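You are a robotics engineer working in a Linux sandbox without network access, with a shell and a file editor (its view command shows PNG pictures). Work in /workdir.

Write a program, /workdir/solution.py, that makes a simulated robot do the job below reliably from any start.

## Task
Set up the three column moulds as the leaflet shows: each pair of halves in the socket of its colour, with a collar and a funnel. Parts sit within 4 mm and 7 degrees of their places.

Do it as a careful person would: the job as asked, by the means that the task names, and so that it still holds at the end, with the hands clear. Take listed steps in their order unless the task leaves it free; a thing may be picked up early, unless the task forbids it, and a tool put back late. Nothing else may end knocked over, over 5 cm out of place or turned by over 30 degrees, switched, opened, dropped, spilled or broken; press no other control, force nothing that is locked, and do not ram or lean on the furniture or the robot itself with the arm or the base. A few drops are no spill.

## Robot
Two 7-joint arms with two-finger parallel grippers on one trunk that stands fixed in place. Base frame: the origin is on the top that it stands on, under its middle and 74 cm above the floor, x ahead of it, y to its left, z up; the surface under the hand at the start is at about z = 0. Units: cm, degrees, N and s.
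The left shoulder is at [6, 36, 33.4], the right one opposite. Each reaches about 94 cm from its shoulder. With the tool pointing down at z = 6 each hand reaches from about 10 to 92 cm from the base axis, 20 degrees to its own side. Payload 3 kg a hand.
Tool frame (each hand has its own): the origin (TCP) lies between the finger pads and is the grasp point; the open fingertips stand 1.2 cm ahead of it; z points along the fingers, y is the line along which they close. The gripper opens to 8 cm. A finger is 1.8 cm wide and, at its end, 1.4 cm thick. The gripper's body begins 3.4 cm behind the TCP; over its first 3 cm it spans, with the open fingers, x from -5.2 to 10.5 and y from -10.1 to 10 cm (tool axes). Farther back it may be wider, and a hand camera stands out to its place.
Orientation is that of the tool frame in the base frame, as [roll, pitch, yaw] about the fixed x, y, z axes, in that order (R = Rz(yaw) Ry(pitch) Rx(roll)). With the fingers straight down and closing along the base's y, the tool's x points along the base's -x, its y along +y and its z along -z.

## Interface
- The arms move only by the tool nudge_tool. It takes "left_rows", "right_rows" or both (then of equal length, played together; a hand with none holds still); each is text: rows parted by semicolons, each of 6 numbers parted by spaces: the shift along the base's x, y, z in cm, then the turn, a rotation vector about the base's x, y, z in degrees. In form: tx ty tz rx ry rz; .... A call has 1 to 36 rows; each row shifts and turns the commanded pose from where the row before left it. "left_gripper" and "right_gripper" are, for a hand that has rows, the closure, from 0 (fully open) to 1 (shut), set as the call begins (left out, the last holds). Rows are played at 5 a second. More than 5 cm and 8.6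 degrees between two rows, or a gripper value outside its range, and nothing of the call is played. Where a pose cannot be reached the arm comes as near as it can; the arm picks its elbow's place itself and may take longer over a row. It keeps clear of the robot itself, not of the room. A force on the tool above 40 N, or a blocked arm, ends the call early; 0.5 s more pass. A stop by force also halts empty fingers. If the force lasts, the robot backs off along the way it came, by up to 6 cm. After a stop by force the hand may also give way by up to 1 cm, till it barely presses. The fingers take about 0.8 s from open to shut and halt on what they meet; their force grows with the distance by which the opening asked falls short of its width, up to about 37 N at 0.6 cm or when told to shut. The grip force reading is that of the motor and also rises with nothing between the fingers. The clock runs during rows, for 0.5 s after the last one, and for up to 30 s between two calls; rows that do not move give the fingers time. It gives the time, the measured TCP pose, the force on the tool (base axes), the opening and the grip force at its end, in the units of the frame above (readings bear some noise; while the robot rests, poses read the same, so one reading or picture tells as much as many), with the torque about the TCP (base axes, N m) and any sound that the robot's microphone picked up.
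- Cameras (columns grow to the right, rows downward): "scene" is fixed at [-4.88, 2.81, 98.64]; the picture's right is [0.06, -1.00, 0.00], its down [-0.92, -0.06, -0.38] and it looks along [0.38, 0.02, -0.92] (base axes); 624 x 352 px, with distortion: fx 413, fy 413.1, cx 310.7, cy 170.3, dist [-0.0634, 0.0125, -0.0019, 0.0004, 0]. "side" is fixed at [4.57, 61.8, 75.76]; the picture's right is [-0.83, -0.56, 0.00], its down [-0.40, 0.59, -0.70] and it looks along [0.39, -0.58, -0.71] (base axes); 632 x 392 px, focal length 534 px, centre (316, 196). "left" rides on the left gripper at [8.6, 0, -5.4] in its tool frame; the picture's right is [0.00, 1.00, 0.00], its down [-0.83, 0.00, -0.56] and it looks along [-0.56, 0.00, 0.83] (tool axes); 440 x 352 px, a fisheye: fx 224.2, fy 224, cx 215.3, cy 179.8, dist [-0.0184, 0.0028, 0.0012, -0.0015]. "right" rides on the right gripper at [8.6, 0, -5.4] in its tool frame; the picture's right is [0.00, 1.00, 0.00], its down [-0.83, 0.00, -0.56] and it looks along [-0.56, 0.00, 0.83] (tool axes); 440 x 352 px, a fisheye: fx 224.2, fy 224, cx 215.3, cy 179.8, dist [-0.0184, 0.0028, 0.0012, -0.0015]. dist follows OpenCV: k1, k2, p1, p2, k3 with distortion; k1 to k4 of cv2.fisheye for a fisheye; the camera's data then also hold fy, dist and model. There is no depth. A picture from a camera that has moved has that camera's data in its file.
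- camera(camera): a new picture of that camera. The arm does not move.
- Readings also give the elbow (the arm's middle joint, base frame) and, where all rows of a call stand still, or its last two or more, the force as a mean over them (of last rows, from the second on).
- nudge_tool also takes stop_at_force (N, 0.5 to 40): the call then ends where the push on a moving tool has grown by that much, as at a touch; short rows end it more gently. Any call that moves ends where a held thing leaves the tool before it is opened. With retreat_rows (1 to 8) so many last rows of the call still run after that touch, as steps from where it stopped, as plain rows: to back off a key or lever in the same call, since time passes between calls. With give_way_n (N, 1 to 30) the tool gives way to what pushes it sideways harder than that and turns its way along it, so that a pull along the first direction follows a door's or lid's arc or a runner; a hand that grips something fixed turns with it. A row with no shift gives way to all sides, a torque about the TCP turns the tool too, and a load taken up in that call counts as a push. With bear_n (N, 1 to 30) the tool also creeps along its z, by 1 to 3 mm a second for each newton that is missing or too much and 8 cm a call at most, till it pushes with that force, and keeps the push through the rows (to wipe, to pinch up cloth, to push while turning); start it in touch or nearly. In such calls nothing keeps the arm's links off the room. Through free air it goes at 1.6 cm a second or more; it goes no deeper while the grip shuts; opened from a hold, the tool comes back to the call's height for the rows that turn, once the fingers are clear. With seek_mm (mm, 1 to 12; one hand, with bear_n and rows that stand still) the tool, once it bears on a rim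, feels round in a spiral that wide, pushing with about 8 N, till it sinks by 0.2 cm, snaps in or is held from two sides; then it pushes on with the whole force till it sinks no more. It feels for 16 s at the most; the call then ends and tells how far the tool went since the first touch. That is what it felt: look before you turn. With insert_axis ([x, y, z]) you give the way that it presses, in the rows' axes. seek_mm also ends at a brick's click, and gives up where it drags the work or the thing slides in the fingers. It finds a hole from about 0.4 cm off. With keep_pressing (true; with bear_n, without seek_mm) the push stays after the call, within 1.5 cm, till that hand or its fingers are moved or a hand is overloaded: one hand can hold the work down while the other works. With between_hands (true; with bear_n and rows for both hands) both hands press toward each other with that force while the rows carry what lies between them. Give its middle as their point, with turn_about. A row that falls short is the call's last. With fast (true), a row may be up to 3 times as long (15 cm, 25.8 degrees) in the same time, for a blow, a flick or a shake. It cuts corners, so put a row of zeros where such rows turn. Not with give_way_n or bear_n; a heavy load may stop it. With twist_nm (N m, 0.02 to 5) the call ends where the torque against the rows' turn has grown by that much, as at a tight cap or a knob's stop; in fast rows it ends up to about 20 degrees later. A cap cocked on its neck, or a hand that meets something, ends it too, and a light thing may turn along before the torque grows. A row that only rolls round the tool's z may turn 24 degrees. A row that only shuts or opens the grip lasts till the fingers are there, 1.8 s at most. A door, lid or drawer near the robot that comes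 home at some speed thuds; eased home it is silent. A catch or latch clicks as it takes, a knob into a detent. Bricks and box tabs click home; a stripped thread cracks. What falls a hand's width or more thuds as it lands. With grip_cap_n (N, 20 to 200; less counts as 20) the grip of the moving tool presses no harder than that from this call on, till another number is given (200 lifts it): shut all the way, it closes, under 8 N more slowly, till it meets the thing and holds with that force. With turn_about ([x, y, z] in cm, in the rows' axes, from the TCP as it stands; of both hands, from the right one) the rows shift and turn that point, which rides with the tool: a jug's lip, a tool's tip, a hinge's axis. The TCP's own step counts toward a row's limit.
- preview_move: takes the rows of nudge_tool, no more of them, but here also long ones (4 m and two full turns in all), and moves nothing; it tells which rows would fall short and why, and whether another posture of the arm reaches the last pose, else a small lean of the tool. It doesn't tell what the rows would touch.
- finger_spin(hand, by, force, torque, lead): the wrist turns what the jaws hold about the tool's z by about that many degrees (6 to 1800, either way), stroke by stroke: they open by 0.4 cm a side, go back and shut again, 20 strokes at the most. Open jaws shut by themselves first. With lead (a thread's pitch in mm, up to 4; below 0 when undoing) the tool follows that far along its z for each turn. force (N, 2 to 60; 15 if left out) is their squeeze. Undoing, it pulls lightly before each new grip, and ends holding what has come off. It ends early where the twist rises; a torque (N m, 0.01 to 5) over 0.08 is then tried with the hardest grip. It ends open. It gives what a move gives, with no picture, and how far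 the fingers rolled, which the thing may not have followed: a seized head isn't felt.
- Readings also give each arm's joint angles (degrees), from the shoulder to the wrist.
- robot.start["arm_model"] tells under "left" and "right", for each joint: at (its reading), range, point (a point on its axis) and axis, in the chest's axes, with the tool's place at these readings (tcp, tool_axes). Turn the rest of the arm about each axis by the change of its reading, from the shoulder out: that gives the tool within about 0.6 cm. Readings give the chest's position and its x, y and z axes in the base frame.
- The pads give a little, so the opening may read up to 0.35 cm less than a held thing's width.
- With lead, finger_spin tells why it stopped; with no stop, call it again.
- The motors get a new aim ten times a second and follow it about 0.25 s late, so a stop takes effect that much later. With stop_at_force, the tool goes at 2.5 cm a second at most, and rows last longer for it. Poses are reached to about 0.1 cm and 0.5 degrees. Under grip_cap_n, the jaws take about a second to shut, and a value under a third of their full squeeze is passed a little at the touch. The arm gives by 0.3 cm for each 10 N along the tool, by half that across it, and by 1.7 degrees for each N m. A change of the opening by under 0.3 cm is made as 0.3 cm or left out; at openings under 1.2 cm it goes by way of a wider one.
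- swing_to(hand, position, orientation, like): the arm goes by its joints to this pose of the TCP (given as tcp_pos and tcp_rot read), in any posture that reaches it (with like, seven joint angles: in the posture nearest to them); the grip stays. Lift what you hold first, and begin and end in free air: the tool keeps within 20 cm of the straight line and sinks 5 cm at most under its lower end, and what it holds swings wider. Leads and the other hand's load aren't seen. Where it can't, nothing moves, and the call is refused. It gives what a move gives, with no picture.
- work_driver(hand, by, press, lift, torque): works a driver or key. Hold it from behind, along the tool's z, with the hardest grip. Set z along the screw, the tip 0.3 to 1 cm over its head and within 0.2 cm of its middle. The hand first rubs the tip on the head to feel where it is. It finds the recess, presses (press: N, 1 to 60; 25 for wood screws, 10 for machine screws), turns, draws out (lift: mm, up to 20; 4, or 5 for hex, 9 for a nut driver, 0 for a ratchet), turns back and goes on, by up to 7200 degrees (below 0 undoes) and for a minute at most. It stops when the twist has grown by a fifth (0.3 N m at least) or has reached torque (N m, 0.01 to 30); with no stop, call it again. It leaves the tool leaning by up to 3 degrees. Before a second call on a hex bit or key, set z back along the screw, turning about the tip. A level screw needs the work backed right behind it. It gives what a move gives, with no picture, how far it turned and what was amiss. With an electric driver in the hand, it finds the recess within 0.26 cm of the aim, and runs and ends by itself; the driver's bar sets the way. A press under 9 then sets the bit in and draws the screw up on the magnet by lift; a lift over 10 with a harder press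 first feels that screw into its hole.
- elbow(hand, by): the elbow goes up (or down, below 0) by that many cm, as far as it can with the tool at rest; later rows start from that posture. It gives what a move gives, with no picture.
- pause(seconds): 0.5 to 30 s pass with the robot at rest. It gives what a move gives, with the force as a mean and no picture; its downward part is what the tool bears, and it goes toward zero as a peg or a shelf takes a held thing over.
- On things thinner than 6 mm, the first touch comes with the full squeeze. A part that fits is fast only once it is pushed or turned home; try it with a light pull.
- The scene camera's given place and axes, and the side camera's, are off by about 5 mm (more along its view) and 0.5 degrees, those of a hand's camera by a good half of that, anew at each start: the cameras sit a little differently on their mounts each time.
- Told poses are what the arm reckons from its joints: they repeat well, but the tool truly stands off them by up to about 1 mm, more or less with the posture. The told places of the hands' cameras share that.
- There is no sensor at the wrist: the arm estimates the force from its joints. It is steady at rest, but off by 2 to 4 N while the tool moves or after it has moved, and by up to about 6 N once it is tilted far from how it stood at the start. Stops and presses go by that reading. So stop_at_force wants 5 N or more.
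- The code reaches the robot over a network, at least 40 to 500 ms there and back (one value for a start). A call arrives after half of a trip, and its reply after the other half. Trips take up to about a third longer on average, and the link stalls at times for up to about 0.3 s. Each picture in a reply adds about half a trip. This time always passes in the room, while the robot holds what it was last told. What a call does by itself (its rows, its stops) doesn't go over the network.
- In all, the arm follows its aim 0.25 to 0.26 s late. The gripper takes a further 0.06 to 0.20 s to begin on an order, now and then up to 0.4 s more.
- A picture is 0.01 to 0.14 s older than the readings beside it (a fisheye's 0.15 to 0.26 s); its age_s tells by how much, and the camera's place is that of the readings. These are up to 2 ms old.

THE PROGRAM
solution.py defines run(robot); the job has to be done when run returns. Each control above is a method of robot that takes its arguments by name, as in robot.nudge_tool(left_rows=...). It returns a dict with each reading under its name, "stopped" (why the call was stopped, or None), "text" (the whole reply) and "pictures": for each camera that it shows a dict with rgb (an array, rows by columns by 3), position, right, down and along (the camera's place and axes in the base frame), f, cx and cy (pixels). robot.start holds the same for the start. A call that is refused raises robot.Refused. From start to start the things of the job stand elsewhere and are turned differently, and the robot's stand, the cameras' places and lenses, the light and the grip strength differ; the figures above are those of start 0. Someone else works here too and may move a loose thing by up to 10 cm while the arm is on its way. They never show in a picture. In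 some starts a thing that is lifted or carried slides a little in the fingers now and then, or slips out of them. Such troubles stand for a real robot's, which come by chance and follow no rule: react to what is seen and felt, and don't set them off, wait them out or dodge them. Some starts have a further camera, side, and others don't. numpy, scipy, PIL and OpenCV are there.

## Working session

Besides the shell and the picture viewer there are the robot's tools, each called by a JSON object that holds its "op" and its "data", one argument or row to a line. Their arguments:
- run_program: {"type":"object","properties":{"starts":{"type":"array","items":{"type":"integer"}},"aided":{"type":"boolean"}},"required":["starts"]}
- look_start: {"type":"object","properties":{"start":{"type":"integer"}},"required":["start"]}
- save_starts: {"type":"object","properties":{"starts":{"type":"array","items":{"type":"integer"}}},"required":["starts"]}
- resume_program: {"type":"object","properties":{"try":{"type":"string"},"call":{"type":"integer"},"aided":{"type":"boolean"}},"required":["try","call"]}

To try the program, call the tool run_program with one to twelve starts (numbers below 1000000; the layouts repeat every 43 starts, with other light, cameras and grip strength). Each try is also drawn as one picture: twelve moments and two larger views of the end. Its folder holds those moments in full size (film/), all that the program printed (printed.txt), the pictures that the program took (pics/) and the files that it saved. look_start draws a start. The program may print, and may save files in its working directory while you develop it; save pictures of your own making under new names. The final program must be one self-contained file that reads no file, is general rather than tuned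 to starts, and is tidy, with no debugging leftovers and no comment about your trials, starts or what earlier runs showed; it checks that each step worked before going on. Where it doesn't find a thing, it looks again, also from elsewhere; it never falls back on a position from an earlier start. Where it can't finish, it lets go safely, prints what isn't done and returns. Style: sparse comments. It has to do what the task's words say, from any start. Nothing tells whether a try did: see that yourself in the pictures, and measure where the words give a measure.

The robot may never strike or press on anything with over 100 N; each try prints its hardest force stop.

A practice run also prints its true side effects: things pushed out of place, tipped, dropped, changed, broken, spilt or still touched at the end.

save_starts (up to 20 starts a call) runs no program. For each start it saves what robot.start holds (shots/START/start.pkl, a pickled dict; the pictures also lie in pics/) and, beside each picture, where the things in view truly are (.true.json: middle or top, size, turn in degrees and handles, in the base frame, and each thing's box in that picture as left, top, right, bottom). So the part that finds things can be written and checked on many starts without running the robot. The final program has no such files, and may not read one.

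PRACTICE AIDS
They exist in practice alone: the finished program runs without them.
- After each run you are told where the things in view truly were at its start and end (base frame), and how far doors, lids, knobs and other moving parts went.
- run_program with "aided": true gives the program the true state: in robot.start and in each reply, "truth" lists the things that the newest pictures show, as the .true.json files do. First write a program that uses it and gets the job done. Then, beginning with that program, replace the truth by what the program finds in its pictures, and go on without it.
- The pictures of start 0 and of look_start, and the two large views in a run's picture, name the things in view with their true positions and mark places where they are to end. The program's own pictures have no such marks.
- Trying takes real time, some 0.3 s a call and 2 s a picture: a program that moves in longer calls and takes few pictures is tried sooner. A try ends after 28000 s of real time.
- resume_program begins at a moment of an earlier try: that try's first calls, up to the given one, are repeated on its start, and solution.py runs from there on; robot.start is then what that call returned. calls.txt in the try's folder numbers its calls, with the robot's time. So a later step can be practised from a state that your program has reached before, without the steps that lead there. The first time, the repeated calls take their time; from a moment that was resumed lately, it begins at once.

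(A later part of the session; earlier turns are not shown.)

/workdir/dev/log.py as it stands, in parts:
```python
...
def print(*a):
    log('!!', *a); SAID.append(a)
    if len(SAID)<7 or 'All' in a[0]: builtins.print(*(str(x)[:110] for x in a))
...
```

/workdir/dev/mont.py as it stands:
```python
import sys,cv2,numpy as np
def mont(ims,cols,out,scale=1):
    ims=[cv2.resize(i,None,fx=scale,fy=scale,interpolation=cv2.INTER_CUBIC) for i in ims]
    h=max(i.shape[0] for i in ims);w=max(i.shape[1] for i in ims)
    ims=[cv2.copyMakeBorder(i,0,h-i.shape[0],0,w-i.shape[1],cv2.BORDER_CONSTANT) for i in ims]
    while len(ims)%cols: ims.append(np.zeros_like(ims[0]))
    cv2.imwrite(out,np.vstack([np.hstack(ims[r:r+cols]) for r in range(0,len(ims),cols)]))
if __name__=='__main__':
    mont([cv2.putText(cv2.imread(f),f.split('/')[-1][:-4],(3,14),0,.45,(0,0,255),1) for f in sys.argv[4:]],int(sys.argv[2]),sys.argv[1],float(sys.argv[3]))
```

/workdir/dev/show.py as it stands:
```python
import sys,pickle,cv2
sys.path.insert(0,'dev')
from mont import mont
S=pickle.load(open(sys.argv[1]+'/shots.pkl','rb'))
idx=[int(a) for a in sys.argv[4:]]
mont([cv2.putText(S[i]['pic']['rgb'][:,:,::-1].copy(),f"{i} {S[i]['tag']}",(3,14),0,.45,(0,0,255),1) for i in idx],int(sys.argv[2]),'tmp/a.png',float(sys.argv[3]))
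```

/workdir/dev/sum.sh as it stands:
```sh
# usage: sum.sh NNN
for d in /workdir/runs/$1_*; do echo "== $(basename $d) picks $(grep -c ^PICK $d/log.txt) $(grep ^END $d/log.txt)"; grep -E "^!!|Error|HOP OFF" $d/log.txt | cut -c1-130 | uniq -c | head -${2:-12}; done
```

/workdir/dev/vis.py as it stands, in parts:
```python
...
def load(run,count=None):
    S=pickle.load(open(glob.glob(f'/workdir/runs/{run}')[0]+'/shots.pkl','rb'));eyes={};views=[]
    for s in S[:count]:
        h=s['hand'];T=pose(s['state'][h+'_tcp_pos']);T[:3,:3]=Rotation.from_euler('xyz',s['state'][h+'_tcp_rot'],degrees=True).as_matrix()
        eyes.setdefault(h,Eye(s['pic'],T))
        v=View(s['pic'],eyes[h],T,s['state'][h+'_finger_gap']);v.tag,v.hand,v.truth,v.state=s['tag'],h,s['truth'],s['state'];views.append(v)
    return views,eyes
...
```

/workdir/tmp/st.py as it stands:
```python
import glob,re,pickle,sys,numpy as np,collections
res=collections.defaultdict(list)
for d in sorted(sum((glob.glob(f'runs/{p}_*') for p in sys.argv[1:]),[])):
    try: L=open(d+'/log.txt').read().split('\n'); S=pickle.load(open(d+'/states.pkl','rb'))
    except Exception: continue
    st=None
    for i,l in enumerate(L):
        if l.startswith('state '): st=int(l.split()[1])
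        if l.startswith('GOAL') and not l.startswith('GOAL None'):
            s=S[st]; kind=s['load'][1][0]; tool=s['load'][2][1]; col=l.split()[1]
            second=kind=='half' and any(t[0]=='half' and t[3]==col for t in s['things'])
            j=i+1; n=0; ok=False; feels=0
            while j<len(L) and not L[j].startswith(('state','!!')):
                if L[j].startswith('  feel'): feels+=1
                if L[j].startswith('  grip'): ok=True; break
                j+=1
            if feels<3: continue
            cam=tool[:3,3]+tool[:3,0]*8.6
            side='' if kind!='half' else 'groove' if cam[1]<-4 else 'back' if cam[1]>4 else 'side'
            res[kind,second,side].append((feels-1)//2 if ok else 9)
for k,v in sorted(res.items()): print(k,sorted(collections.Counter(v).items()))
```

{"op": "run_program", "data": {
  "starts": [10007,11023,12041,13063,14081,15101],
  "aided": true
}}

```text
start 10007: the program ran to its end; ended at 708 s after 509 calls; force stops 0; side effects: none; picture: runs/035_start10007/film.png
truly, at the start (base frame, cm): column stand middle [25.7, -0.6, 1.7], turned 83.0 degrees; green column half middle [26.9, 31.1, 6.3], turned -90.0 degrees; green column half middle [32.5, 23.9, 6.3], turned -90.0 degrees; column collar middle [23.2, -19.9, 2.4], turned 7.0 degrees; pouring funnel middle [26.7, -27.9, 2.6], turned 92.0 degrees; yellow column half middle [26.9, 23.9, 6.3], turned 90.0 degrees; yellow column half middle [38.1, 31.1, 6.3], turned -90.0 degrees; column collar middle [33.2, -19.0, 2.4], turned -140.0 degrees; pouring funnel middle [33.3, -27.7, 2.6], turned 92.0 degrees; purple column half middle [32.5, 31.1, 6.3], turned 90.0 degrees; purple column half middle [38.1, 23.9, 6.3], turned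 90.0 degrees; column collar middle [40.4, -18.1, 2.4], turned -88.0 degrees; pouring funnel middle [39.9, -27.5, 2.6], turned 92.0 degrees; column mould leaflet middle [57.0, 1.6, 13.3], turned -96.0 degrees; ball of twine middle [68.0, 49.0, 3.5], turned 120.0 degrees; masking tape middle [66.5, -44.0, 1.3], turned 90.0 degrees
truly, at the end (base frame, cm): column stand middle [25.7, -0.6, 1.7], turned 83.0 degrees; green column half middle [25.6, -9.2, 6.7], turned -97.0 degrees; green column half middle [23.8, -8.9, 6.7], turned 83.0 degrees; column collar middle [26.7, 7.8, 11.2], turned 83.0 degrees; pouring funnel middle [26.7, 7.7, 13.2], turned 87.0 degrees; yellow column half middle [24.8, -0.5, 6.7], turned 83.0 degrees; yellow column half middle [26.6, -0.7, 6.7], turned -97.0 degrees; column collar middle [25.7, -0.6, 11.2], turned -97.0 degrees; pouring funnel middle [25.7, -0.7, 13.2], turned 84.0 degrees; purple column half middle [27.6, 7.7, 6.7], turned -97.0 degrees; purple column half middle [25.8, 8.0, 6.7], turned 83.0 degrees; column collar middle [24.7, -9.0, 11.2], turned -97.0 degrees; pouring funnel middle [24.8, -9.1, 13.2], turned 89.0 degrees
All three moulds are set up.

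start 11023: the program ran to its end; ended at 1042 s after 553 calls; force stops 0; side effects: none; picture: runs/035_start11023/film.png
truly, at the start (base frame, cm): column stand middle [29.2, 11.9, 1.7], turned -70.0 degrees; green column half middle [21.9, 41.1, 6.3], turned -90.0 degrees; green column half middle [27.5, 33.9, 6.3], turned -90.0 degrees; column collar middle [17.5, -11.8, 1.9], turned -90.0 degrees; pouring funnel middle [20.8, -25.1, 1.8], turned -31.0 degrees; yellow column half middle [21.9, 33.9, 6.3], turned 90.0 degrees; yellow column half middle [33.1, 41.1, 6.3], turned -90.0 degrees; column collar middle [28.5, -9.9, 2.4], turned -90.0 degrees; pouring funnel middle [28.5, -17.3, 2.6], turned 90.0 degrees; purple column half middle [27.5, 41.1, 6.3], turned 90.0 degrees; purple column half middle [33.1, 33.9, 6.3], turned 90.0 degrees; column collar middle [34.8, -8.2, 2.4], turned 94.0 degrees; pouring funnel middle [35.1, -17.3, 2.6], turned 90.0 degrees; column mould leaflet middle [53.5, 6.3, 13.3], turned -85.0 degrees; pink face cloth middle [31.0, 64.4, 1.8], its own corners [[28.5, 66.0, 0.3], [18.4, 63.6, 0.5], [22.4, 61.9, 2.3], [38.0, 56.6, 0.3]], 36% lying open; ball of twine middle [63.0, 59.0, 3.5], turned 120.0 degrees
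truly, at the end (base frame, cm): column stand middle [29.2, 11.9, 1.7], turned -70.0 degrees; green column half middle [27.2, 20.2, 6.7], turned -70.0 degrees; green column half middle [25.6, 19.6, 6.7], turned 110.0 degrees; column collar middle [32.1, 3.8, 11.2], turned -70.0 degrees; pouring funnel middle [32.1, 3.9, 13.2], turned 76.0 degrees; yellow column half middle [28.3, 11.6, 6.7], turned 109.0 degrees; yellow column half middle [30.0, 12.2, 6.7], turned -71.0 degrees; column collar middle [26.4, 19.9, 11.2], turned -70.0 degrees; pouring funnel middle [29.2, 12.0, 13.2], turned 86.0 degrees; purple column half middle [31.2, 3.6, 6.7], turned 110.0 degrees; purple column half middle [32.9, 4.2, 6.7], turned -70.0 degrees; column collar middle [29.3, 11.9, 11.2], turned 109.0 degrees; pouring funnel middle [26.4, 19.9, 13.2], turned 176.0 degrees; pink face cloth middle [31.0, 64.4, 1.8], its own corners [[28.5, 66.0, 0.3], [18.4, 63.6, 0.5], [22.4, 61.9, 2.3], [38.0, 56.6, 0.3]], 36% lying open
All three moulds are set up.

start 12041: the program ran to its end; ended at 715 s after 491 calls; force stops 0; side effects: none; picture: runs/035_start12041/film.png
truly, at the start (base frame, cm): column stand middle [26.1, -0.5, 1.7], turned 87.0 degrees; green column half middle [26.9, 26.1, 6.3], turned -90.0 degrees; green column half middle [32.5, 18.9, 6.3], turned -90.0 degrees; column collar middle [26.9, -24.9, 2.4], turned -90.0 degrees; pouring funnel middle [26.9, -32.3, 2.6], turned 90.0 degrees; yellow column half middle [26.9, 18.9, 6.3], turned 90.0 degrees; yellow column half middle [38.1, 26.1, 6.3], turned -90.0 degrees; column collar middle [33.5, -24.9, 2.4], turned -90.0 degrees; pouring funnel middle [33.5, -32.3, 2.6], turned 90.0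 degrees; purple column half middle [32.5, 26.1, 6.3], turned 90.0 degrees; purple column half middle [38.1, 18.9, 6.3], turned 90.0 degrees; column collar middle [43.3, -23.4, 2.4], turned 115.0 degrees; pouring funnel middle [40.1, -32.3, 2.6], turned 90.0 degrees; column mould leaflet middle [58.7, -4.9, 13.3], turned -89.0 degrees; shell holder middle [32.5, 22.5, 1.4], turned -90.0 degrees; masking tape middle [66.5, -49.0, 1.3], turned 90.0 degrees
truly, at the end (base frame, cm): column stand middle [26.1, -0.5, 1.7], turned 87.0 degrees; green column half middle [26.5, -9.0, 6.7], turned -93.0 degrees; green column half middle [24.7, -8.9, 6.7], turned 86.0 degrees; column collar middle [26.6, 8.1, 11.2], turned -94.0 degrees; pouring funnel middle [26.6, 8.0, 13.2], turned 88.0 degrees; yellow column half middle [25.2, -0.4, 6.7], turned 86.0 degrees; yellow column half middle [27.0, -0.5, 6.7], turned -94.0 degrees; column collar middle [26.1, -0.4, 11.2], turned -94.0 degrees; pouring funnel middle [26.2, -0.5, 13.2], turned 100.0 degrees; purple column half middle [27.5, 8.0, 6.7], turned -93.0 degrees; purple column half middle [25.7, 8.1, 6.7], turned 87.0 degrees; column collar middle [25.6, -8.9, 11.2], turned 87.0 degrees; pouring funnel middle [25.6, -9.0, 13.2], turned 85.0 degrees
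All three moulds are set up.

start 13063: the program ran to its end; ended at 891 s after 531 calls; force stops 0; side effects: none; picture: runs/035_start13063/film.png
truly, at the start (base frame, cm): column stand middle [28.7, 15.9, 1.7], turned -166.0 degrees; green column half middle [26.9, 41.1, 6.3], turned -90.0 degrees; green column half middle [32.5, 33.9, 6.3], turned -90.0 degrees; column collar middle [26.9, -9.9, 2.4], turned -90.0 degrees; pouring funnel middle [26.9, -17.3, 2.6], turned 90.0 degrees; yellow column half middle [26.9, 33.9, 6.3], turned 90.0 degrees; yellow column half middle [38.1, 41.1, 6.3], turned -90.0 degrees; column collar middle [33.5, -9.9, 2.4], turned -90.0 degrees; pouring funnel middle [33.5, -17.3, 2.6], turned 90.0 degrees; purple column half middle [32.5, 41.1, 6.3], turned 90.0 degrees; purple column half middle [38.1, 33.9, 6.3], turned 90.0 degrees; column collar middle [40.1, -9.9, 2.4], turned -90.0 degrees; pouring funnel middle [41.9, -25.1, 1.8], turned 35.0 degrees; column mould leaflet middle [57.1, 15.4, 13.3], turned -97.0 degrees; pink face cloth middle [36.0, 64.4, 1.8], its own corners [[33.5, 66.0, 0.3], [23.4, 63.6, 0.5], [27.4, 61.9, 2.3], [43.0, 56.6, 0.3]], 36% lying open; shell holder middle [32.5, 37.5, 1.4], turned -90.0 degrees
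truly, at the end (base frame, cm): column stand middle [28.7, 15.9, 1.7], turned -166.0 degrees; green column half middle [37.2, 17.1, 6.7], turned -166.0 degrees; green column half middle [36.7, 18.8, 6.7], turned 14.0 degrees; column collar middle [20.4, 13.8, 11.2], turned -166.0 degrees; pouring funnel middle [28.7, 15.8, 13.2], turned 105.0 degrees; yellow column half middle [28.4, 16.8, 6.7], turned 14.0 degrees; yellow column half middle [28.9, 15.0, 6.7], turned -166.0 degrees; column collar middle [28.6, 15.9, 11.2], turned -166.0 degrees; pouring funnel middle [36.9, 17.9, 13.2], turned 96.0 degrees; purple column half middle [20.7, 13.0, 6.7], turned -166.0 degrees; purple column half middle [20.2, 14.8, 6.7], turned 14.0 degrees; column collar middle [36.9, 18.0, 11.2], turned -166.0 degrees; pouring funnel middle [20.4, 14.0, 13.2], turned -177.0 degrees; pink face cloth middle [36.0, 64.4, 1.8], its own corners [[33.5, 66.0, 0.3], [23.4, 63.6, 0.5], [27.4, 61.9, 2.3], [43.0, 56.6, 0.3]], 36% lying open
All three moulds are set up.

start 14081: the program ran to its end; ended at 1102 s after 594 calls; force stops 0; side effects: none; picture: runs/035_start14081/film.png
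truly, at the start (base frame, cm): column stand middle [21.8, -2.4, 1.7], turned 16.0 degrees; green column half middle [21.9, 31.1, 6.3], turned -90.0 degrees; green column half middle [27.5, 23.9, 6.3], turned -90.0 degrees; column collar middle [21.9, -19.9, 2.4], turned -90.0 degrees; pouring funnel middle [18.3, -32.7, 2.3], turned -159.0 degrees; yellow column half middle [21.9, 23.9, 6.3], turned 90.0 degrees; yellow column half middle [33.1, 31.1, 6.3], turned -90.0 degrees; column collar middle [28.5, -19.9, 2.4], turned -90.0 degrees; pouring funnel middle [28.5, -27.3, 2.6], turned 90.0 degrees; purple column half middle [27.5, 31.1, 6.3], turned 90.0 degrees; purple column half middle [33.1, 23.9, 6.3], turned 90.0 degrees; column collar middle [35.1, -19.9, 2.4], turned -90.0 degrees; pouring funnel middle [35.1, -27.3, 2.6], turned 90.0 degrees; masking tape middle [61.5, -44.0, 1.3], turned 90.0 degrees; column mould leaflet middle [51.1, 6.6, 13.3], turned -92.0 degrees; ball of twine middle [63.0, 49.0, 3.5], turned 120.0 degrees
truly, at the end (base frame, cm): column stand middle [21.8, -2.4, 1.7], turned 16.0 degrees; green column half middle [13.5, -4.0, 6.7], turned 16.0 degrees; green column half middle [14.0, -5.7, 6.7], turned -164.0 degrees; column collar middle [21.8, -2.4, 11.2], turned -164.0 degrees; pouring funnel middle [30.0, 0.0, 13.2], turned -176.0 degrees; yellow column half middle [21.6, -1.5, 6.7], turned 16.0 degrees; yellow column half middle [22.1, -3.3, 6.7], turned -164.0 degrees; column collar middle [30.0, 0.0, 11.2], turned -164.0 degrees; pouring funnel middle [21.7, -2.4, 13.2], turned 103.0 degrees; purple column half middle [29.7, 0.9, 6.7], turned 16.0 degrees; purple column half middle [30.2, -0.9, 6.7], turned -164.0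 degrees; column collar middle [13.8, -4.8, 11.2], turned -164.0 degrees; pouring funnel middle [13.8, -4.8, 13.2], turned 103.0 degrees
Setback: the fingers did not get round the funnel
Setback: the left hand did not get there: it fell short
Setback: the funnel is not where it was
Setback: the funnel is not where it was
All three moulds are set up.

start 15101: the program ran to its end; ended at 863 s after 524 calls; force stops 0; side effects: none; picture: runs/035_start15101/film.png
truly, at the start (base frame, cm): column stand middle [29.2, 10.8, 1.7], turned -25.0 degrees; green column half middle [26.9, 41.1, 6.3], turned -90.0 degrees; green column half middle [32.5, 33.9, 6.3], turned -90.0 degrees; column collar middle [27.7, -11.1, 2.4], turned -85.0 degrees; pouring funnel middle [28.4, -18.5, 2.6], turned 95.0 degrees; yellow column half middle [26.9, 33.9, 6.3], turned 90.0 degrees; yellow column half middle [38.1, 41.1, 6.3], turned -90.0 degrees; column collar middle [34.3, -10.5, 2.4], turned -85.0 degrees; pouring funnel middle [35.0, -17.9, 2.6], turned 95.0 degrees; purple column half middle [32.5, 41.1, 6.3], turned 90.0 degrees; purple column half middle [38.1, 33.9, 6.3], turned 90.0 degrees; column collar middle [40.9, -9.9, 2.4], turned -85.0 degrees; pouring funnel middle [41.6, -17.3, 2.6], turned 95.0 degrees; column mould leaflet middle [58.5, 11.3, 13.3], turned -84.0 degrees; shell holder middle [32.5, 37.5, 1.4], turned -90.0 degrees; ball of twine middle [68.0, 59.0, 3.5], turned 120.0 degrees
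truly, at the end (base frame, cm): column stand middle [29.2, 10.8, 1.7], turned -25.0 degrees; green column half middle [21.1, 13.6, 6.7], turned 155.0 degrees; green column half middle [21.9, 15.2, 6.7], turned -25.0 degrees; column collar middle [36.9, 7.1, 11.2], turned -25.0 degrees; pouring funnel middle [37.0, 7.1, 13.2], turned 98.0 degrees; yellow column half middle [29.6, 11.6, 6.7], turned -25.0 degrees; yellow column half middle [28.8, 9.9, 6.7], turned 155.0 degrees; column collar middle [29.3, 10.8, 11.2], turned -25.0 degrees; pouring funnel middle [29.2, 10.7, 13.2], turned 105.0 degrees; purple column half middle [36.5, 6.3, 6.7], turned 155.0 degrees; purple column half middle [37.3, 8.0, 6.7], turned -25.0 degrees; column collar middle [21.5, 14.4, 11.2], turned -25.0 degrees; pouring funnel middle [21.5, 14.3, 13.2], turned 69.0 degrees; pink face cloth middle [36.0, 64.4, 1.8], its own corners [[33.5, 66.0, 0.3], [23.4, 63.6, 0.5], [27.4, 61.9, 2.3], [43.0, 56.6, 0.3]], 36% lying open
Setback: the collar is not where it was
All three moulds are set up.
```

```bash
cd /workdir; sh dev/sum.sh 035; python tmp/st.py 034 035 | tail -20
```

```text
== 035_start10007 picks 12 END real 740
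      1 !! All three moulds are set up.
== 035_start11023 picks 13 END real 1107
      1   HOP OFF [ 78.4  -0.6 -14.1 134.1   0.1  46.5   4.3] [113.34  -0.86 -48.95 133.94  -0.89  46.62   5.  ]
      1   HOP OFF [ 70.6   1.  -18.2 132.5 -10.7  52.4 -49.9] [ 51.65   1.11   0.81 132.34 -11.4   52.61 -49.47]
      1 !! All three moulds are set up.
== 035_start12041 picks 12 END real 751
      1 !! All three moulds are set up.
== 035_start13063 picks 12 END real 901
      1   HOP OFF [ 37.1  -1.5   9.1 119.6 -50.7  32.7 -78.7] [ 13.87  -1.71  32.18 119.59 -49.3   32.35 -79.72]
      1 !! All three moulds are set up.
== 035_start14081 picks 17 END real 1133
      1 !! Setback: the fingers did not get round the funnel
      1 !! Setback: the left hand did not get there: it fell short
      2 !! Setback: the funnel is not where it was
      1 !! All three moulds are set up.
== 035_start15101 picks 13 END real 852
      1 !! Setback: the collar is not where it was
      1 !! All three moulds are set up.
('collar', False, '') [(1, 30)]
('funnel', False, '') [(1, 30)]
('half', False, 'back') [(1, 9)]
('half', False, 'groove') [(1, 19)]
('half', False, 'side') [(1, 2)]
('half', True, 'back') [(1, 16), (2, 2), (3, 1)]
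('half', True, 'groove') [(1, 11)]
```

```bash
cd /workdir; f=runs/035_start14081/log.txt; grep -n -E '^PICK|^GOAL|^!!|MOVE FAILED' $f | cut -c1-175 | sed -n 1,60p | grep -v 'half' ; n=$(grep -n 'did not get round' $f | head -1 | cut -d: -f1); sed -n "$((n-9)),$((n+9))p" $f | cut -c1-330
```

```text
48:GOAL green [13.49 -4.06  6.72] tilt 0.0 lean 11.0 0.1s
81:GOAL green [13.95 -5.74  6.71] tilt 0.0 lean 9.0 0.0s
129:GOAL yellow [21.58 -1.6   6.7 ] tilt 0.0 lean 0.0 0.0s
162:GOAL yellow [22.07 -3.31  6.7 ] tilt 0.0 lean 1.0 0.0s
198:GOAL purple [29.7   0.82  6.7 ] tilt 0.0 lean 0.0 0.0s
231:GOAL purple [30.23 -0.9   6.7 ] tilt 0.0 lean 1.0 0.0s
256:PICK ('collar', 'green') left collar [ 35.16 -20.13   2.4 ] yaw 89.8 tilt 0.0 s0.75  w 4.3 at [0.  0.  1.1] lean 0.0 0.0 1.6s
267:GOAL green [13.66 -4.88 11.21] tilt 0.0 lean 1.0 0.0s
295:PICK ('collar', 'yellow') left collar [ 21.92 -20.06   2.41] yaw 89.9 tilt 0.0 s0.74  w 5.1 at [0.  0.  1.1] lean 0.0 0.0 0.8s
306:GOAL yellow [21.95 -2.59 11.19] tilt 0.0 lean 1.0 0.0s
334:PICK ('collar', 'purple') left collar [ 28.54 -20.08   2.4 ] yaw -90.0 tilt 0.0 s0.77  w 4.3 at [0.  0.  0.6] lean 0.0 0.0 0.5s
345:GOAL purple [30.03 -0.25 11.2 ] tilt 0.0 lean 1.0 0.0s
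373:PICK ('funnel', 'green') left funnel [ 35.13 -27.55   2.6 ] yaw 2.7 tilt 0.0 s0.64  w 4.65 at [0.  0.  1.7] lean 0.0 0.0 0.9s
384:GOAL green [13.81 -4.93 13.21] tilt 0.0 lean 0.0 0.2s
412:PICK ('funnel', 'yellow') left funnel [ 28.51 -27.49   2.6 ] yaw 4.0 tilt 0.0 s0.65  w 4.65 at [0.  0.  1.7] lean 0.0 0.0 0.4s
423:GOAL yellow [21.84 -2.57 13.2 ] tilt 0.0 lean 1.0 0.0s
451:PICK ('funnel', 'purple') right funnel [ 18.29 -32.9    2.25] yaw 0.6 tilt 0.0 s0.61  w 4.65 at [0.  0.  1.7] lean 50.0 50.0 0.7s
458:!! Setback: the fingers did not get round the funnel
480:PICK ('funnel', 'purple') left funnel [ 18.39 -32.71   2.25] yaw 0.4 tilt 0.0 s0.58  w 4.65 at [0.  0.  1.7] lean 30.0 30.0 0.6s
484:  MOVE FAILED [18.32, -33.02, 8.75] F[0.4, -1.1, -0.5] gap 5.72 margin 46  (array([ 0.02, -0.02, -1.76]), array([-0.26, -0.29,  0.16])) [  65.3   51.4   11.1   78.5   22.5
494:!! Setback: the left hand did not get there: it fell short
516:PICK ('funnel', 'purple') right funnel [ 18.34 -33.04   2.25] yaw -1.2 tilt 0.0 s0.60  w 4.65 at [0.  0.  1.7] lean 50.0 50.0 0.7s
519:!! Setback: the funnel is not where it was
540:PICK ('funnel', 'purple') left funnel [ 18.34 -33.04   2.25] yaw -1.2 tilt 0.0 s0.60  w 4.523011143537282 at [1.29 0.77 1.84] lean 20.0 20.0 15.3s
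544:!! Setback: the funnel is not where it was
568:PICK ('funnel', 'purple') right funnel [ 23.   -40.24   1.76] yaw 179.4 tilt 61.8 s0.87  w 4.517997335654243 at [-1.32  0.03  0.14] lean 83.0 35.0 71.8s
579:GOAL None [ 44.   -34.     1.85] tilt 64.0 lean 34.0 12.3s
588:PICK ('funnel', 'purple') right funnel [ 43.93 -33.96   1.8 ] yaw 123.5 tilt 60.6 s0.66  w 4.65 at [0.  0.  1.7] lean 30.0 31.0 0.2s
599:GOAL purple [30.15 -0.23 13.2 ] tilt 0.0 lean 31.0 0.1s
652:!! All three moulds are set up.
    follow 2  funnel [21.83 -2.4  13.19] yaw 17.2 tilt 0.0 s0.54 yellow ERR [ 0.13 -0.   -0.01] y0.0 true tilt 0
state 22
PICK ('funnel', 'purple') right funnel [ 18.29 -32.9    2.25] yaw 0.6 tilt 0.0 s0.61  w 4.65 at [0.  0.  1.7] lean 50.0 50.0 0.7s
  grip 5.7 [18.3, -32.86, 22.13] F[1.0, 2.9, -0.6] gap 5.65 margin 5  0.0
  shot 106 pick_up<work t810.2 right [18.3, -32.86, 22.13] gap 5.65
    follow 1  funnel [ 18.42 -32.79   2.25] yaw 0.4 tilt 0.0 s0.64  ERR [ 0.12 -0.09 -0.05] y0.0 true tilt 0
  shot 107 pick_up<work t814.6 right [18.39, -32.86, 6.97] gap 5.65
    follow 2  funnel [ 18.39 -32.71   2.25] yaw 0.4 tilt 0.0 s0.58  ERR [ 0.09 -0.01 -0.05] y0.0 true tilt 0
  feel [18.42, -32.68, 4.53] F[-0.3, 2.1, -0.4] gap 5.65 margin 6  left [-0.03 -0.03 -0.58]
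!! Setback: the fingers did not get round the funnel
state 23
  grip 8 [21.96, -30.37, 30.0] F[0.8, 0.5, 0.0] gap 7.96 margin 56  0.1
  shot 108 scan<survey t837.5 left [21.97, -30.37, 30.01] gap 7.96
UPDATE 1 views 0s missing {} hints [] 
      stand [21.98 -2.59  0.  ] yaw 16.1 tilt 0.0 s0.94 
      leaflet [51.48  6.52  0.  ] yaw -91.4 tilt 0.0 s0.62 
      tray [ 28.48 -23.68   0.  ] yaw 89.7 tilt 0.0 s0.71 
      rack [27.52 27.47 -0.01] yaw 90.1 tilt 0.0 s0.61 
      funnel [ 18.39 -32.71   2.25] yaw 0.4 tilt 0.0 s0.58 
```

```bash
cd /workdir; f=runs/035_start14081/log.txt; sed -n '480,495p;516,545p;566,590p' $f | grep -v '^      ' | cut -c1-420; python dev/show.py runs/035_start14081 4 0.8 106 107 109 110 112 114 115 117 >/dev/null 2>&1; grep -n 'shot 1[01][0-9] ' $f | cut -c1-100
```

```text
PICK ('funnel', 'purple') left funnel [ 18.39 -32.71   2.25] yaw 0.4 tilt 0.0 s0.58  w 4.65 at [0.  0.  1.7] lean 30.0 30.0 0.6s
  grip 5.7 [18.41, -32.69, 22.06] F[0.7, -0.3, -0.5] gap 5.72 margin 48  0.1
  shot 109 pick_up<work t844.6 left [18.41, -32.69, 22.06] gap 5.72
    follow 1  funnel [ 18.34 -33.04   2.25] yaw -1.2 tilt 0.0 s0.60  ERR [ 0.04 -0.34 -0.05] y0.0 true tilt 0
  MOVE FAILED [18.32, -33.02, 8.75] F[0.4, -1.1, -0.5] gap 5.72 margin 46  (array([ 0.02, -0.02, -1.76]), array([-0.26, -0.29,  0.16])) [  65.3   51.4   11.1   78.5   22.5   62.8 -120.8] time_s: 847.9
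left_tcp_pos: [18.32, -33.02, 8.75]
left_tcp_rot: [-179.7, 30.3, -1.2]
left_ft_force: [0.4, -1.1, -0.5]
left_moment: [0.24, 0.21, -0.32]
left_finger_gap: 5.72
left_grasp_force: 0.1
left_joint angles: [65.3, 51.4, 11.1, 78.5, 22.5, 62.8, -120.8]
left_elbow: [17.01, 8.3, 46.8]
left hand 
!! Setback: the left hand did not get there: it fell short
state 25
PICK ('funnel', 'purple') right funnel [ 18.34 -33.04   2.25] yaw -1.2 tilt 0.0 s0.60  w 4.65 at [0.  0.  1.7] lean 50.0 50.0 0.7s
  grip 5.7 [18.33, -33.03, 22.09] F[0.0, 1.9, -0.5] gap 5.65 margin 5  0.1
  shot 111 pick_up<work t874.4 right [18.33, -33.03, 22.09] gap 5.65
!! Setback: the funnel is not where it was
state 27
  shot 112 scan<survey t891.1 left [22.64, -31.36, 30.05] gap 8.01
UPDATE 1 views 0s missing {} hints [] 
state 28
PICK ('funnel', 'purple') left funnel [ 18.34 -33.04   2.25] yaw -1.2 tilt 0.0 s0.60  w 4.523011143537282 at [1.29 0.77 1.84] lean 20.0 20.0 15.3s
  grip 5.423011143537282 [19.63, -32.29, 22.25] F[0.1, 0.6, -0.7] gap 5.41 margin 62  0.0
  shot 113 pick_up<work t912.4 left [19.63, -32.29, 22.25] gap 5.41
    follow 1 FAILED funnel [ 18.34 -33.04   2.25] yaw -1.2 tilt 0.0 s0.00  ERR [-4.66  6.96  0.55] y0.0 true tilt 61
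!! Setback: the funnel is not where it was
state 29
state 30
PICK ('funnel', 'purple') right funnel [ 23.   -40.24   1.76] yaw 179.4 tilt 61.8 s0.87  w 4.517997335654243 at [-1.32  0.03  0.14] lean 83.0 35.0 71.8s
  grip 5.417997335654244 [23.53, -40.31, 21.27] F[0.5, 2.1, 0.0] gap 5.37 margin 6  0.1
  shot 116 pick_up<work t970.8 right [23.53, -40.31, 21.27] gap 5.37
    follow 1  funnel [ 23.07 -40.06   1.74] yaw -175.4 tilt 61.5 s0.74  ERR [ 0.07 -0.06  0.04] y0.0 true tilt 61
  shot 117 pick_up<work t974.9 right [23.51, -39.84, 7.56] gap 5.37
    follow 2  funnel [ 23.02 -40.03   1.9 ] yaw -175.4 tilt 61.2 s0.71  ERR [ 0.02 -0.03  0.2 ] y0.0 true tilt 61
  feel [23.53, -39.95, 3.19] F[0.1, 3.1, -0.1] gap 5.37 margin 5  left [ 0.01 -0.06 -0.07]
  grip 0 [23.53, -39.9, 3.22] F[-0.5, 3.0, 2.7] gap 4.25 margin 5  20.6
  shot 118 look_at_load<g t986.8 right [23.45, -39.87, 21.29] gap 4.25
    held funnel [ 22.93 -39.91  19.85] yaw -175.4 tilt 62.6 s0.67  grasp [-1.52  0.03  0.2 ] ERR [ 0.03 -0.01  0.05] y0.0 true tilt 62
state 31
GOAL None [ 44.   -34.     1.85] tilt 64.0 lean 34.0 12.3s
  shot 119 look_at_load<g t1004.6 right [44.23, -34.44, 21.49] gap 4.25
    held funnel [ 44.01 -34.01  20.02] yaw 121.8 tilt 63.8 s0.63  grasp [-1.53  0.04  0.21] ERR [ 0.01 -0.01  0.02] y0.0 true tilt 64
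  feel [44.18, -34.47, 3.27] F[0.9, 2.0, -0.6] gap 4.25 margin 32 stopped in row 17 (right hand): the force on the tool change left [ 0.02  0.03 -0.75]
  grip 5.417997335654244 [44.18, -34.46, 3.27] F[0.7, 2.4, -1.0] gap 5.43 margin 32  0.0
  shot 120 put_down<work t1017.0 right [44.08, -34.48, 7.42] gap 5.43
  shot 121 put_down<work t1020.9 right [44.02, -34.54, 21.56] gap 5.43
    follow 2  funnel [ 43.93 -33.96   1.8 ] yaw 123.5 tilt 60.6 s0.66  ERR [ 0.03 -0.06  0.1 ] y0.0 true tilt 61
state 32
PICK ('funnel', 'purple') right funnel [ 43.93 -33.96   1.8 ] yaw 123.5 tilt 60.6 s0.66  w 4.65 at [0.  0.  1.7] lean 30.0 31.0 0.2s
  grip 5.7 [43.39, -32.6, 20.91] F[1.8, 0.2, -2.8] gap 5.74 margin 10  0.1
  shot 122 pick_up<work t1029.1 right [43.39, -32.59, 20.91] gap 5.74
420:  shot 100 look_at_load<g t767.1 left [28.66, -27.27, 22.1] gap 4.58
424:  shot 101 look_at_load<g t771.9 left [21.71, -2.46, 22.08] gap 4.58
431:  shot 102 look_at_load<g t777.6 left [21.86, -2.47, 18.61] gap 4.58
438:  shot 103 look_at_load<g t781.8 left [21.78, -2.49, 16.71] gap 4.58
446:  shot 104 put_down<work t791.4 left [21.81, -2.43, 17.72] gap 5.68
447:  shot 105 put_down<work t794.5 left [21.81, -2.45, 22.07] gap 5.68
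453:  shot 106 pick_up<work t810.2 right [18.3, -32.86, 22.13] gap 5.65
455:  shot 107 pick_up<work t814.6 right [18.39, -32.86, 6.97] gap 5.65
461:  shot 108 scan<survey t837.5 left [21.97, -30.37, 30.01] gap 7.96
482:  shot 109 pick_up<work t844.6 left [18.41, -32.69, 22.06] gap 5.72
497:  shot 110 scan<survey t856.2 left [22.79, -34.04, 30.03] gap 8.01
518:  shot 111 pick_up<work t874.4 right [18.33, -33.03, 22.09] gap 5.65
521:  shot 112 scan<survey t891.1 left [22.64, -31.36, 30.05] gap 8.01
542:  shot 113 pick_up<work t912.4 left [19.63, -32.29, 22.25] gap 5.41
547:  shot 114 scan<survey t921.0 left [22.3, -30.37, 29.99] gap 8.01
548:  shot 115 scan<survey t925.4 left [22.79, -33.33, 29.96] gap 8.01
570:  shot 116 pick_up<work t970.8 right [23.53, -40.31, 21.27] gap 5.37
572:  shot 117 pick_up<work t974.9 right [23.51, -39.84, 7.56] gap 5.37
576:  shot 118 look_at_load<g t986.8 right [23.45, -39.87, 21.29] gap 4.25
580:  shot 119 look_at_load<g t1004.6 right [44.23, -34.44, 21.49] gap 4.25
```

View /workdir/tmp/a.png

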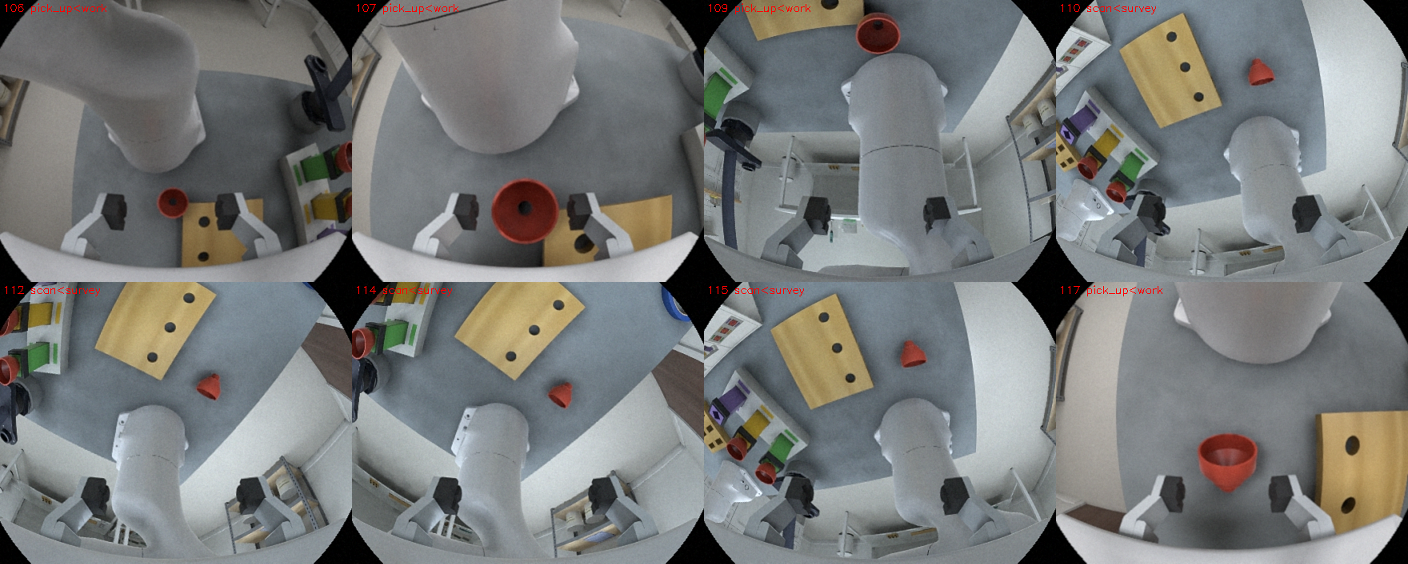

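```bash
cd /workdir; for d in runs/0*_start*; do s=${d##*start}; if [ $((s%43)) = 20 ] && [ -f $d/log.txt ]; then echo == $d; grep -A9 -E "^PICK.*funnel \[ 1[78]" $d/log.txt | grep -E 'PICK|feel|!!|FAILED' | cut -c1-170; fi; done; echo; grep -l -E 'fell short|did not get round' runs/0[2-9]*/log.txt | while read f; do echo "$f $(grep -c -E 'fell short|did not get round' $f)"; done
python - <<'E'
import json,glob,numpy as np
for s in range(43):
    fs=glob.glob(f'/workdir/shots/{s}/pics/*.true.json')
    seen={}
    for f in fs:
        d=json.load(open(f)); d=d if isinstance(d,list) else d.get('things',d)
        for t in d:
            if any(k in t['name'] for k in('half','collar','pouring')):
                c=t.get('centre') or t.get('middle')
                r=np.hypot(c[0]-6,abs(c[1])-36)
                if r<15.5: seen[(t['name'],tuple(c))]=round(r,1)
    if seen: print(s,seen)
E
```

```text
== runs/027_start235
PICK ('funnel', 'purple') left funnel [ 18.26 -32.65   2.25] yaw -7.4 tilt 0.0 s0.63  w 4.65 at [0.  0.  1.7] lean 30.0 30.0 0.6s
!! Setback: the funnel is not where it was
PICK ('funnel', 'purple') left funnel [ 18.34 -32.62   2.25] yaw -7.3 tilt 0.0 s0.58  w 4.65 at [0.  0.  1.7] lean 30.0 30.0 0.6s
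    follow 1 FAILED funnel [ 18.34 -32.62   2.25] yaw -7.3 tilt 0.0 s0.00  ERR [-5.86  2.28  0.45] y0.0 true tilt 64
!! Setback: the funnel is not where it was
== runs/028_start235
== runs/029_start235
== runs/030_start235
== runs/035_start14081
PICK ('funnel', 'purple') right funnel [ 18.29 -32.9    2.25] yaw 0.6 tilt 0.0 s0.61  w 4.65 at [0.  0.  1.7] lean 50.0 50.0 0.7s
  feel [18.42, -32.68, 4.53] F[-0.3, 2.1, -0.4] gap 5.65 margin 6  left [-0.03 -0.03 -0.58]
!! Setback: the fingers did not get round the funnel
PICK ('funnel', 'purple') left funnel [ 18.39 -32.71   2.25] yaw 0.4 tilt 0.0 s0.58  w 4.65 at [0.  0.  1.7] lean 30.0 30.0 0.6s
  MOVE FAILED [18.32, -33.02, 8.75] F[0.4, -1.1, -0.5] gap 5.72 margin 46  (array([ 0.02, -0.02, -1.76]), array([-0.26, -0.29,  0.16])) [  65.3   51.4   11.1   78.5   22.
PICK ('funnel', 'purple') right funnel [ 18.34 -33.04   2.25] yaw -1.2 tilt 0.0 s0.60  w 4.65 at [0.  0.  1.7] lean 50.0 50.0 0.7s
!! Setback: the funnel is not where it was
PICK ('funnel', 'purple') left funnel [ 18.34 -33.04   2.25] yaw -1.2 tilt 0.0 s0.60  w 4.523011143537282 at [1.29 0.77 1.84] lean 20.0 20.0 15.3s
    follow 1 FAILED funnel [ 18.34 -33.04   2.25] yaw -1.2 tilt 0.0 s0.00  ERR [-4.66  6.96  0.55] y0.0 true tilt 61
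!! Setback: the funnel is not where it was

runs/021_start103/log.txt 1
runs/022_start133/log.txt 4
runs/023_start144/log.txt 1
runs/023_start148/log.txt 1
runs/027_start237/log.txt 1
runs/035_start14081/log.txt 2
10 {('green column half', (16.9, 31.1, 6.3)): np.float64(12.0), ('pouring funnel', (16.9, -27.3, 2.6)): np.float64(13.9)}
12 {('pouring funnel', (18.8, -35.0, 1.8)): np.float64(12.8)}
20 {('pouring funnel', (18.3, -32.7, 2.3)): np.float64(12.7)}
32 {('pouring funnel', (19.3, -29.9, 1.8)): np.float64(14.6)}
35 {('green column half', (16.9, 31.1, 6.3)): np.float64(12.0), ('pouring funnel', (16.9, -27.3, 2.6)): np.float64(13.9)}
42 {('pouring funnel', (18.7, -27.9, 2.3)): np.float64(15.1)}
```

```bash
cd /workdir; python - <<'E'
import pickle,numpy as np
for run in ('027_start235','035_start14081'):
    S=pickle.load(open(f'runs/{run}/shots.pkl','rb')); print(run); last=None
    for i,s in enumerate(S):
        fs=[(tuple(t['centre']),t['tilt']) for t in s['truth'] or [] if 'pouring' in t['name'] and t['centre'][1]<-29 and t['centre'][2]<3]
        if fs and fs!=last:
            print('  ',i,s['tag'],s['state']['time_s'],s['hand'],s['state']['left_tcp_pos'],s['state']['right_tcp_pos'],fs,'prev seen',prev if last else None); last=fs
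        if fs: prev=(i,s['state']['time_s'],s['state']['left_tcp_pos'],s['state']['right_tcp_pos'])
E
f=runs/027_start235/log.txt; n=$(grep -n -E "^PICK.*funnel \[ 1[78]" $f | head -1 | cut -d: -f1); sed -n "$((n)),$((n+36))p" $f | grep -v '^      ' | cut -c1-170
```

```text
027_start235
   0 scan<first_look 12.6 left [30.49, -2.59, 32.0] [29.1, -85.4, 38.09] [((18.3, -32.7, 2.3), 0)] prev seen None
   108 pick_up<work 733.8 left [18.35, -32.67, 6.95] [29.11, -85.36, 38.13] [((24.2, -34.9, 1.8), 64)] prev seen (107, 729.7, [18.19, -32.63, 22.35], [29.1, -85.37, 38.13])
   117 scan<survey 827.8 left [26.81, -34.43, 30.03] [29.11, -85.36, 38.13] [((23.9, -34.8, 1.8), 61)] prev seen (116, 810.2, [23.81, -34.62, 7.47], [29.11, -85.36, 38.12])
   123 put_down<work 917.9 left [44.15, -34.41, 7.61] [29.08, -85.37, 38.11] [((43.8, -34.1, 1.8), 61)] prev seen (120, 873.9, [23.08, -34.2, 7.59], [29.09, -85.37, 38.12])
   133 scan<survey 1035.6 right [29.11, 85.42, 38.13] [38.54, -27.06, 30.0] [((62.0, -30.0, 2.3), 180)] prev seen (126, 941.0, [29.1, 85.42, 38.13], [44.1, -35.58, 7.57])
   138 scan<survey 1107.1 right [29.1, 85.43, 38.11] [38.46, -26.9, 29.97] [((62.1, -30.0, 2.3), 180)] prev seen (137, 1082.2, [29.12, 85.41, 38.13], [58.79, -29.65, 7.44])
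   182 scan<survey 1701.8 left [38.52, -32.26, 30.0] [29.12, -85.41, 38.12] [((62.2, -30.0, 2.3), 180)] prev seen (142, 1157.4, [58.85, -29.65, 7.5], [29.13, -85.34, 38.13])
035_start14081
   0 scan<first_look 13.3 left [30.44, -2.56, 32.02] [29.04, -85.4, 38.12] [((18.3, -32.7, 2.3), 0)] prev seen None
   110 scan<survey 856.2 left [22.79, -34.04, 30.03] [29.11, -85.43, 38.1] [((23.0, -40.0, 1.7), 61)] prev seen (109, 844.6, [18.41, -32.69, 22.06], [29.09, -85.44, 38.11])
   120 put_down<work 1017.0 right [29.08, 85.39, 38.11] [44.08, -34.48, 7.42] [((43.9, -33.9, 1.7), 61)] prev seen (117, 974.9, [29.08, 85.39, 38.11], [23.51, -39.84, 7.56])
PICK ('funnel', 'purple') left funnel [ 18.26 -32.65   2.25] yaw -7.4 tilt 0.0 s0.63  w 4.65 at [0.  0.  1.7] lean 30.0 30.0 0.6s
  grip 5.7 [18.2, -32.63, 22.36] F[-0.3, 1.8, -0.3] gap 5.74 margin 62  0.0
  shot 107 pick_up<work t729.7 left [18.19, -32.63, 22.35] gap 5.74
    follow 1  funnel [ 18.34 -32.62   2.25] yaw -7.3 tilt 0.0 s0.58  ERR [ 0.04  0.08 -0.05] y0.0 true tilt 0
  shot 108 pick_up<work t733.8 left [18.35, -32.67, 6.95] gap 5.74
!! Setback: the funnel is not where it was
state 23
  grip 8 [22.98, -32.68, 29.97] F[0.0, 0.5, -1.4] gap 8.0 margin 48  0.1
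  shot 109 scan<survey t740.9 left [22.98, -32.68, 29.97] gap 8.0
UPDATE 1 views 0s missing {} hints [] 
state 24
PICK ('funnel', 'purple') left funnel [ 18.34 -32.62   2.25] yaw -7.3 tilt 0.0 s0.58  w 4.65 at [0.  0.  1.7] lean 30.0 30.0 0.6s
  grip 5.7 [18.33, -32.63, 22.34] F[1.2, 0.3, -0.1] gap 5.7 margin 62  0.1
  shot 110 pick_up<work t747.2 left [18.33, -32.63, 22.34] gap 5.7
    follow 1 FAILED funnel [ 18.34 -32.62   2.25] yaw -7.3 tilt 0.0 s0.00  ERR [-5.86  2.28  0.45] y0.0 true tilt 64
!! Setback: the funnel is not where it was
state 25
  grip 8 [23.04, -32.64, 29.97] F[-0.3, 0.5, -0.8] gap 8.0 margin 48  0.0
  shot 111 scan<survey t753.0 left [23.04, -32.64, 29.97] gap 8.0
UPDATE 1 views 0s missing {('funnel', None): 1} hints [] 
```

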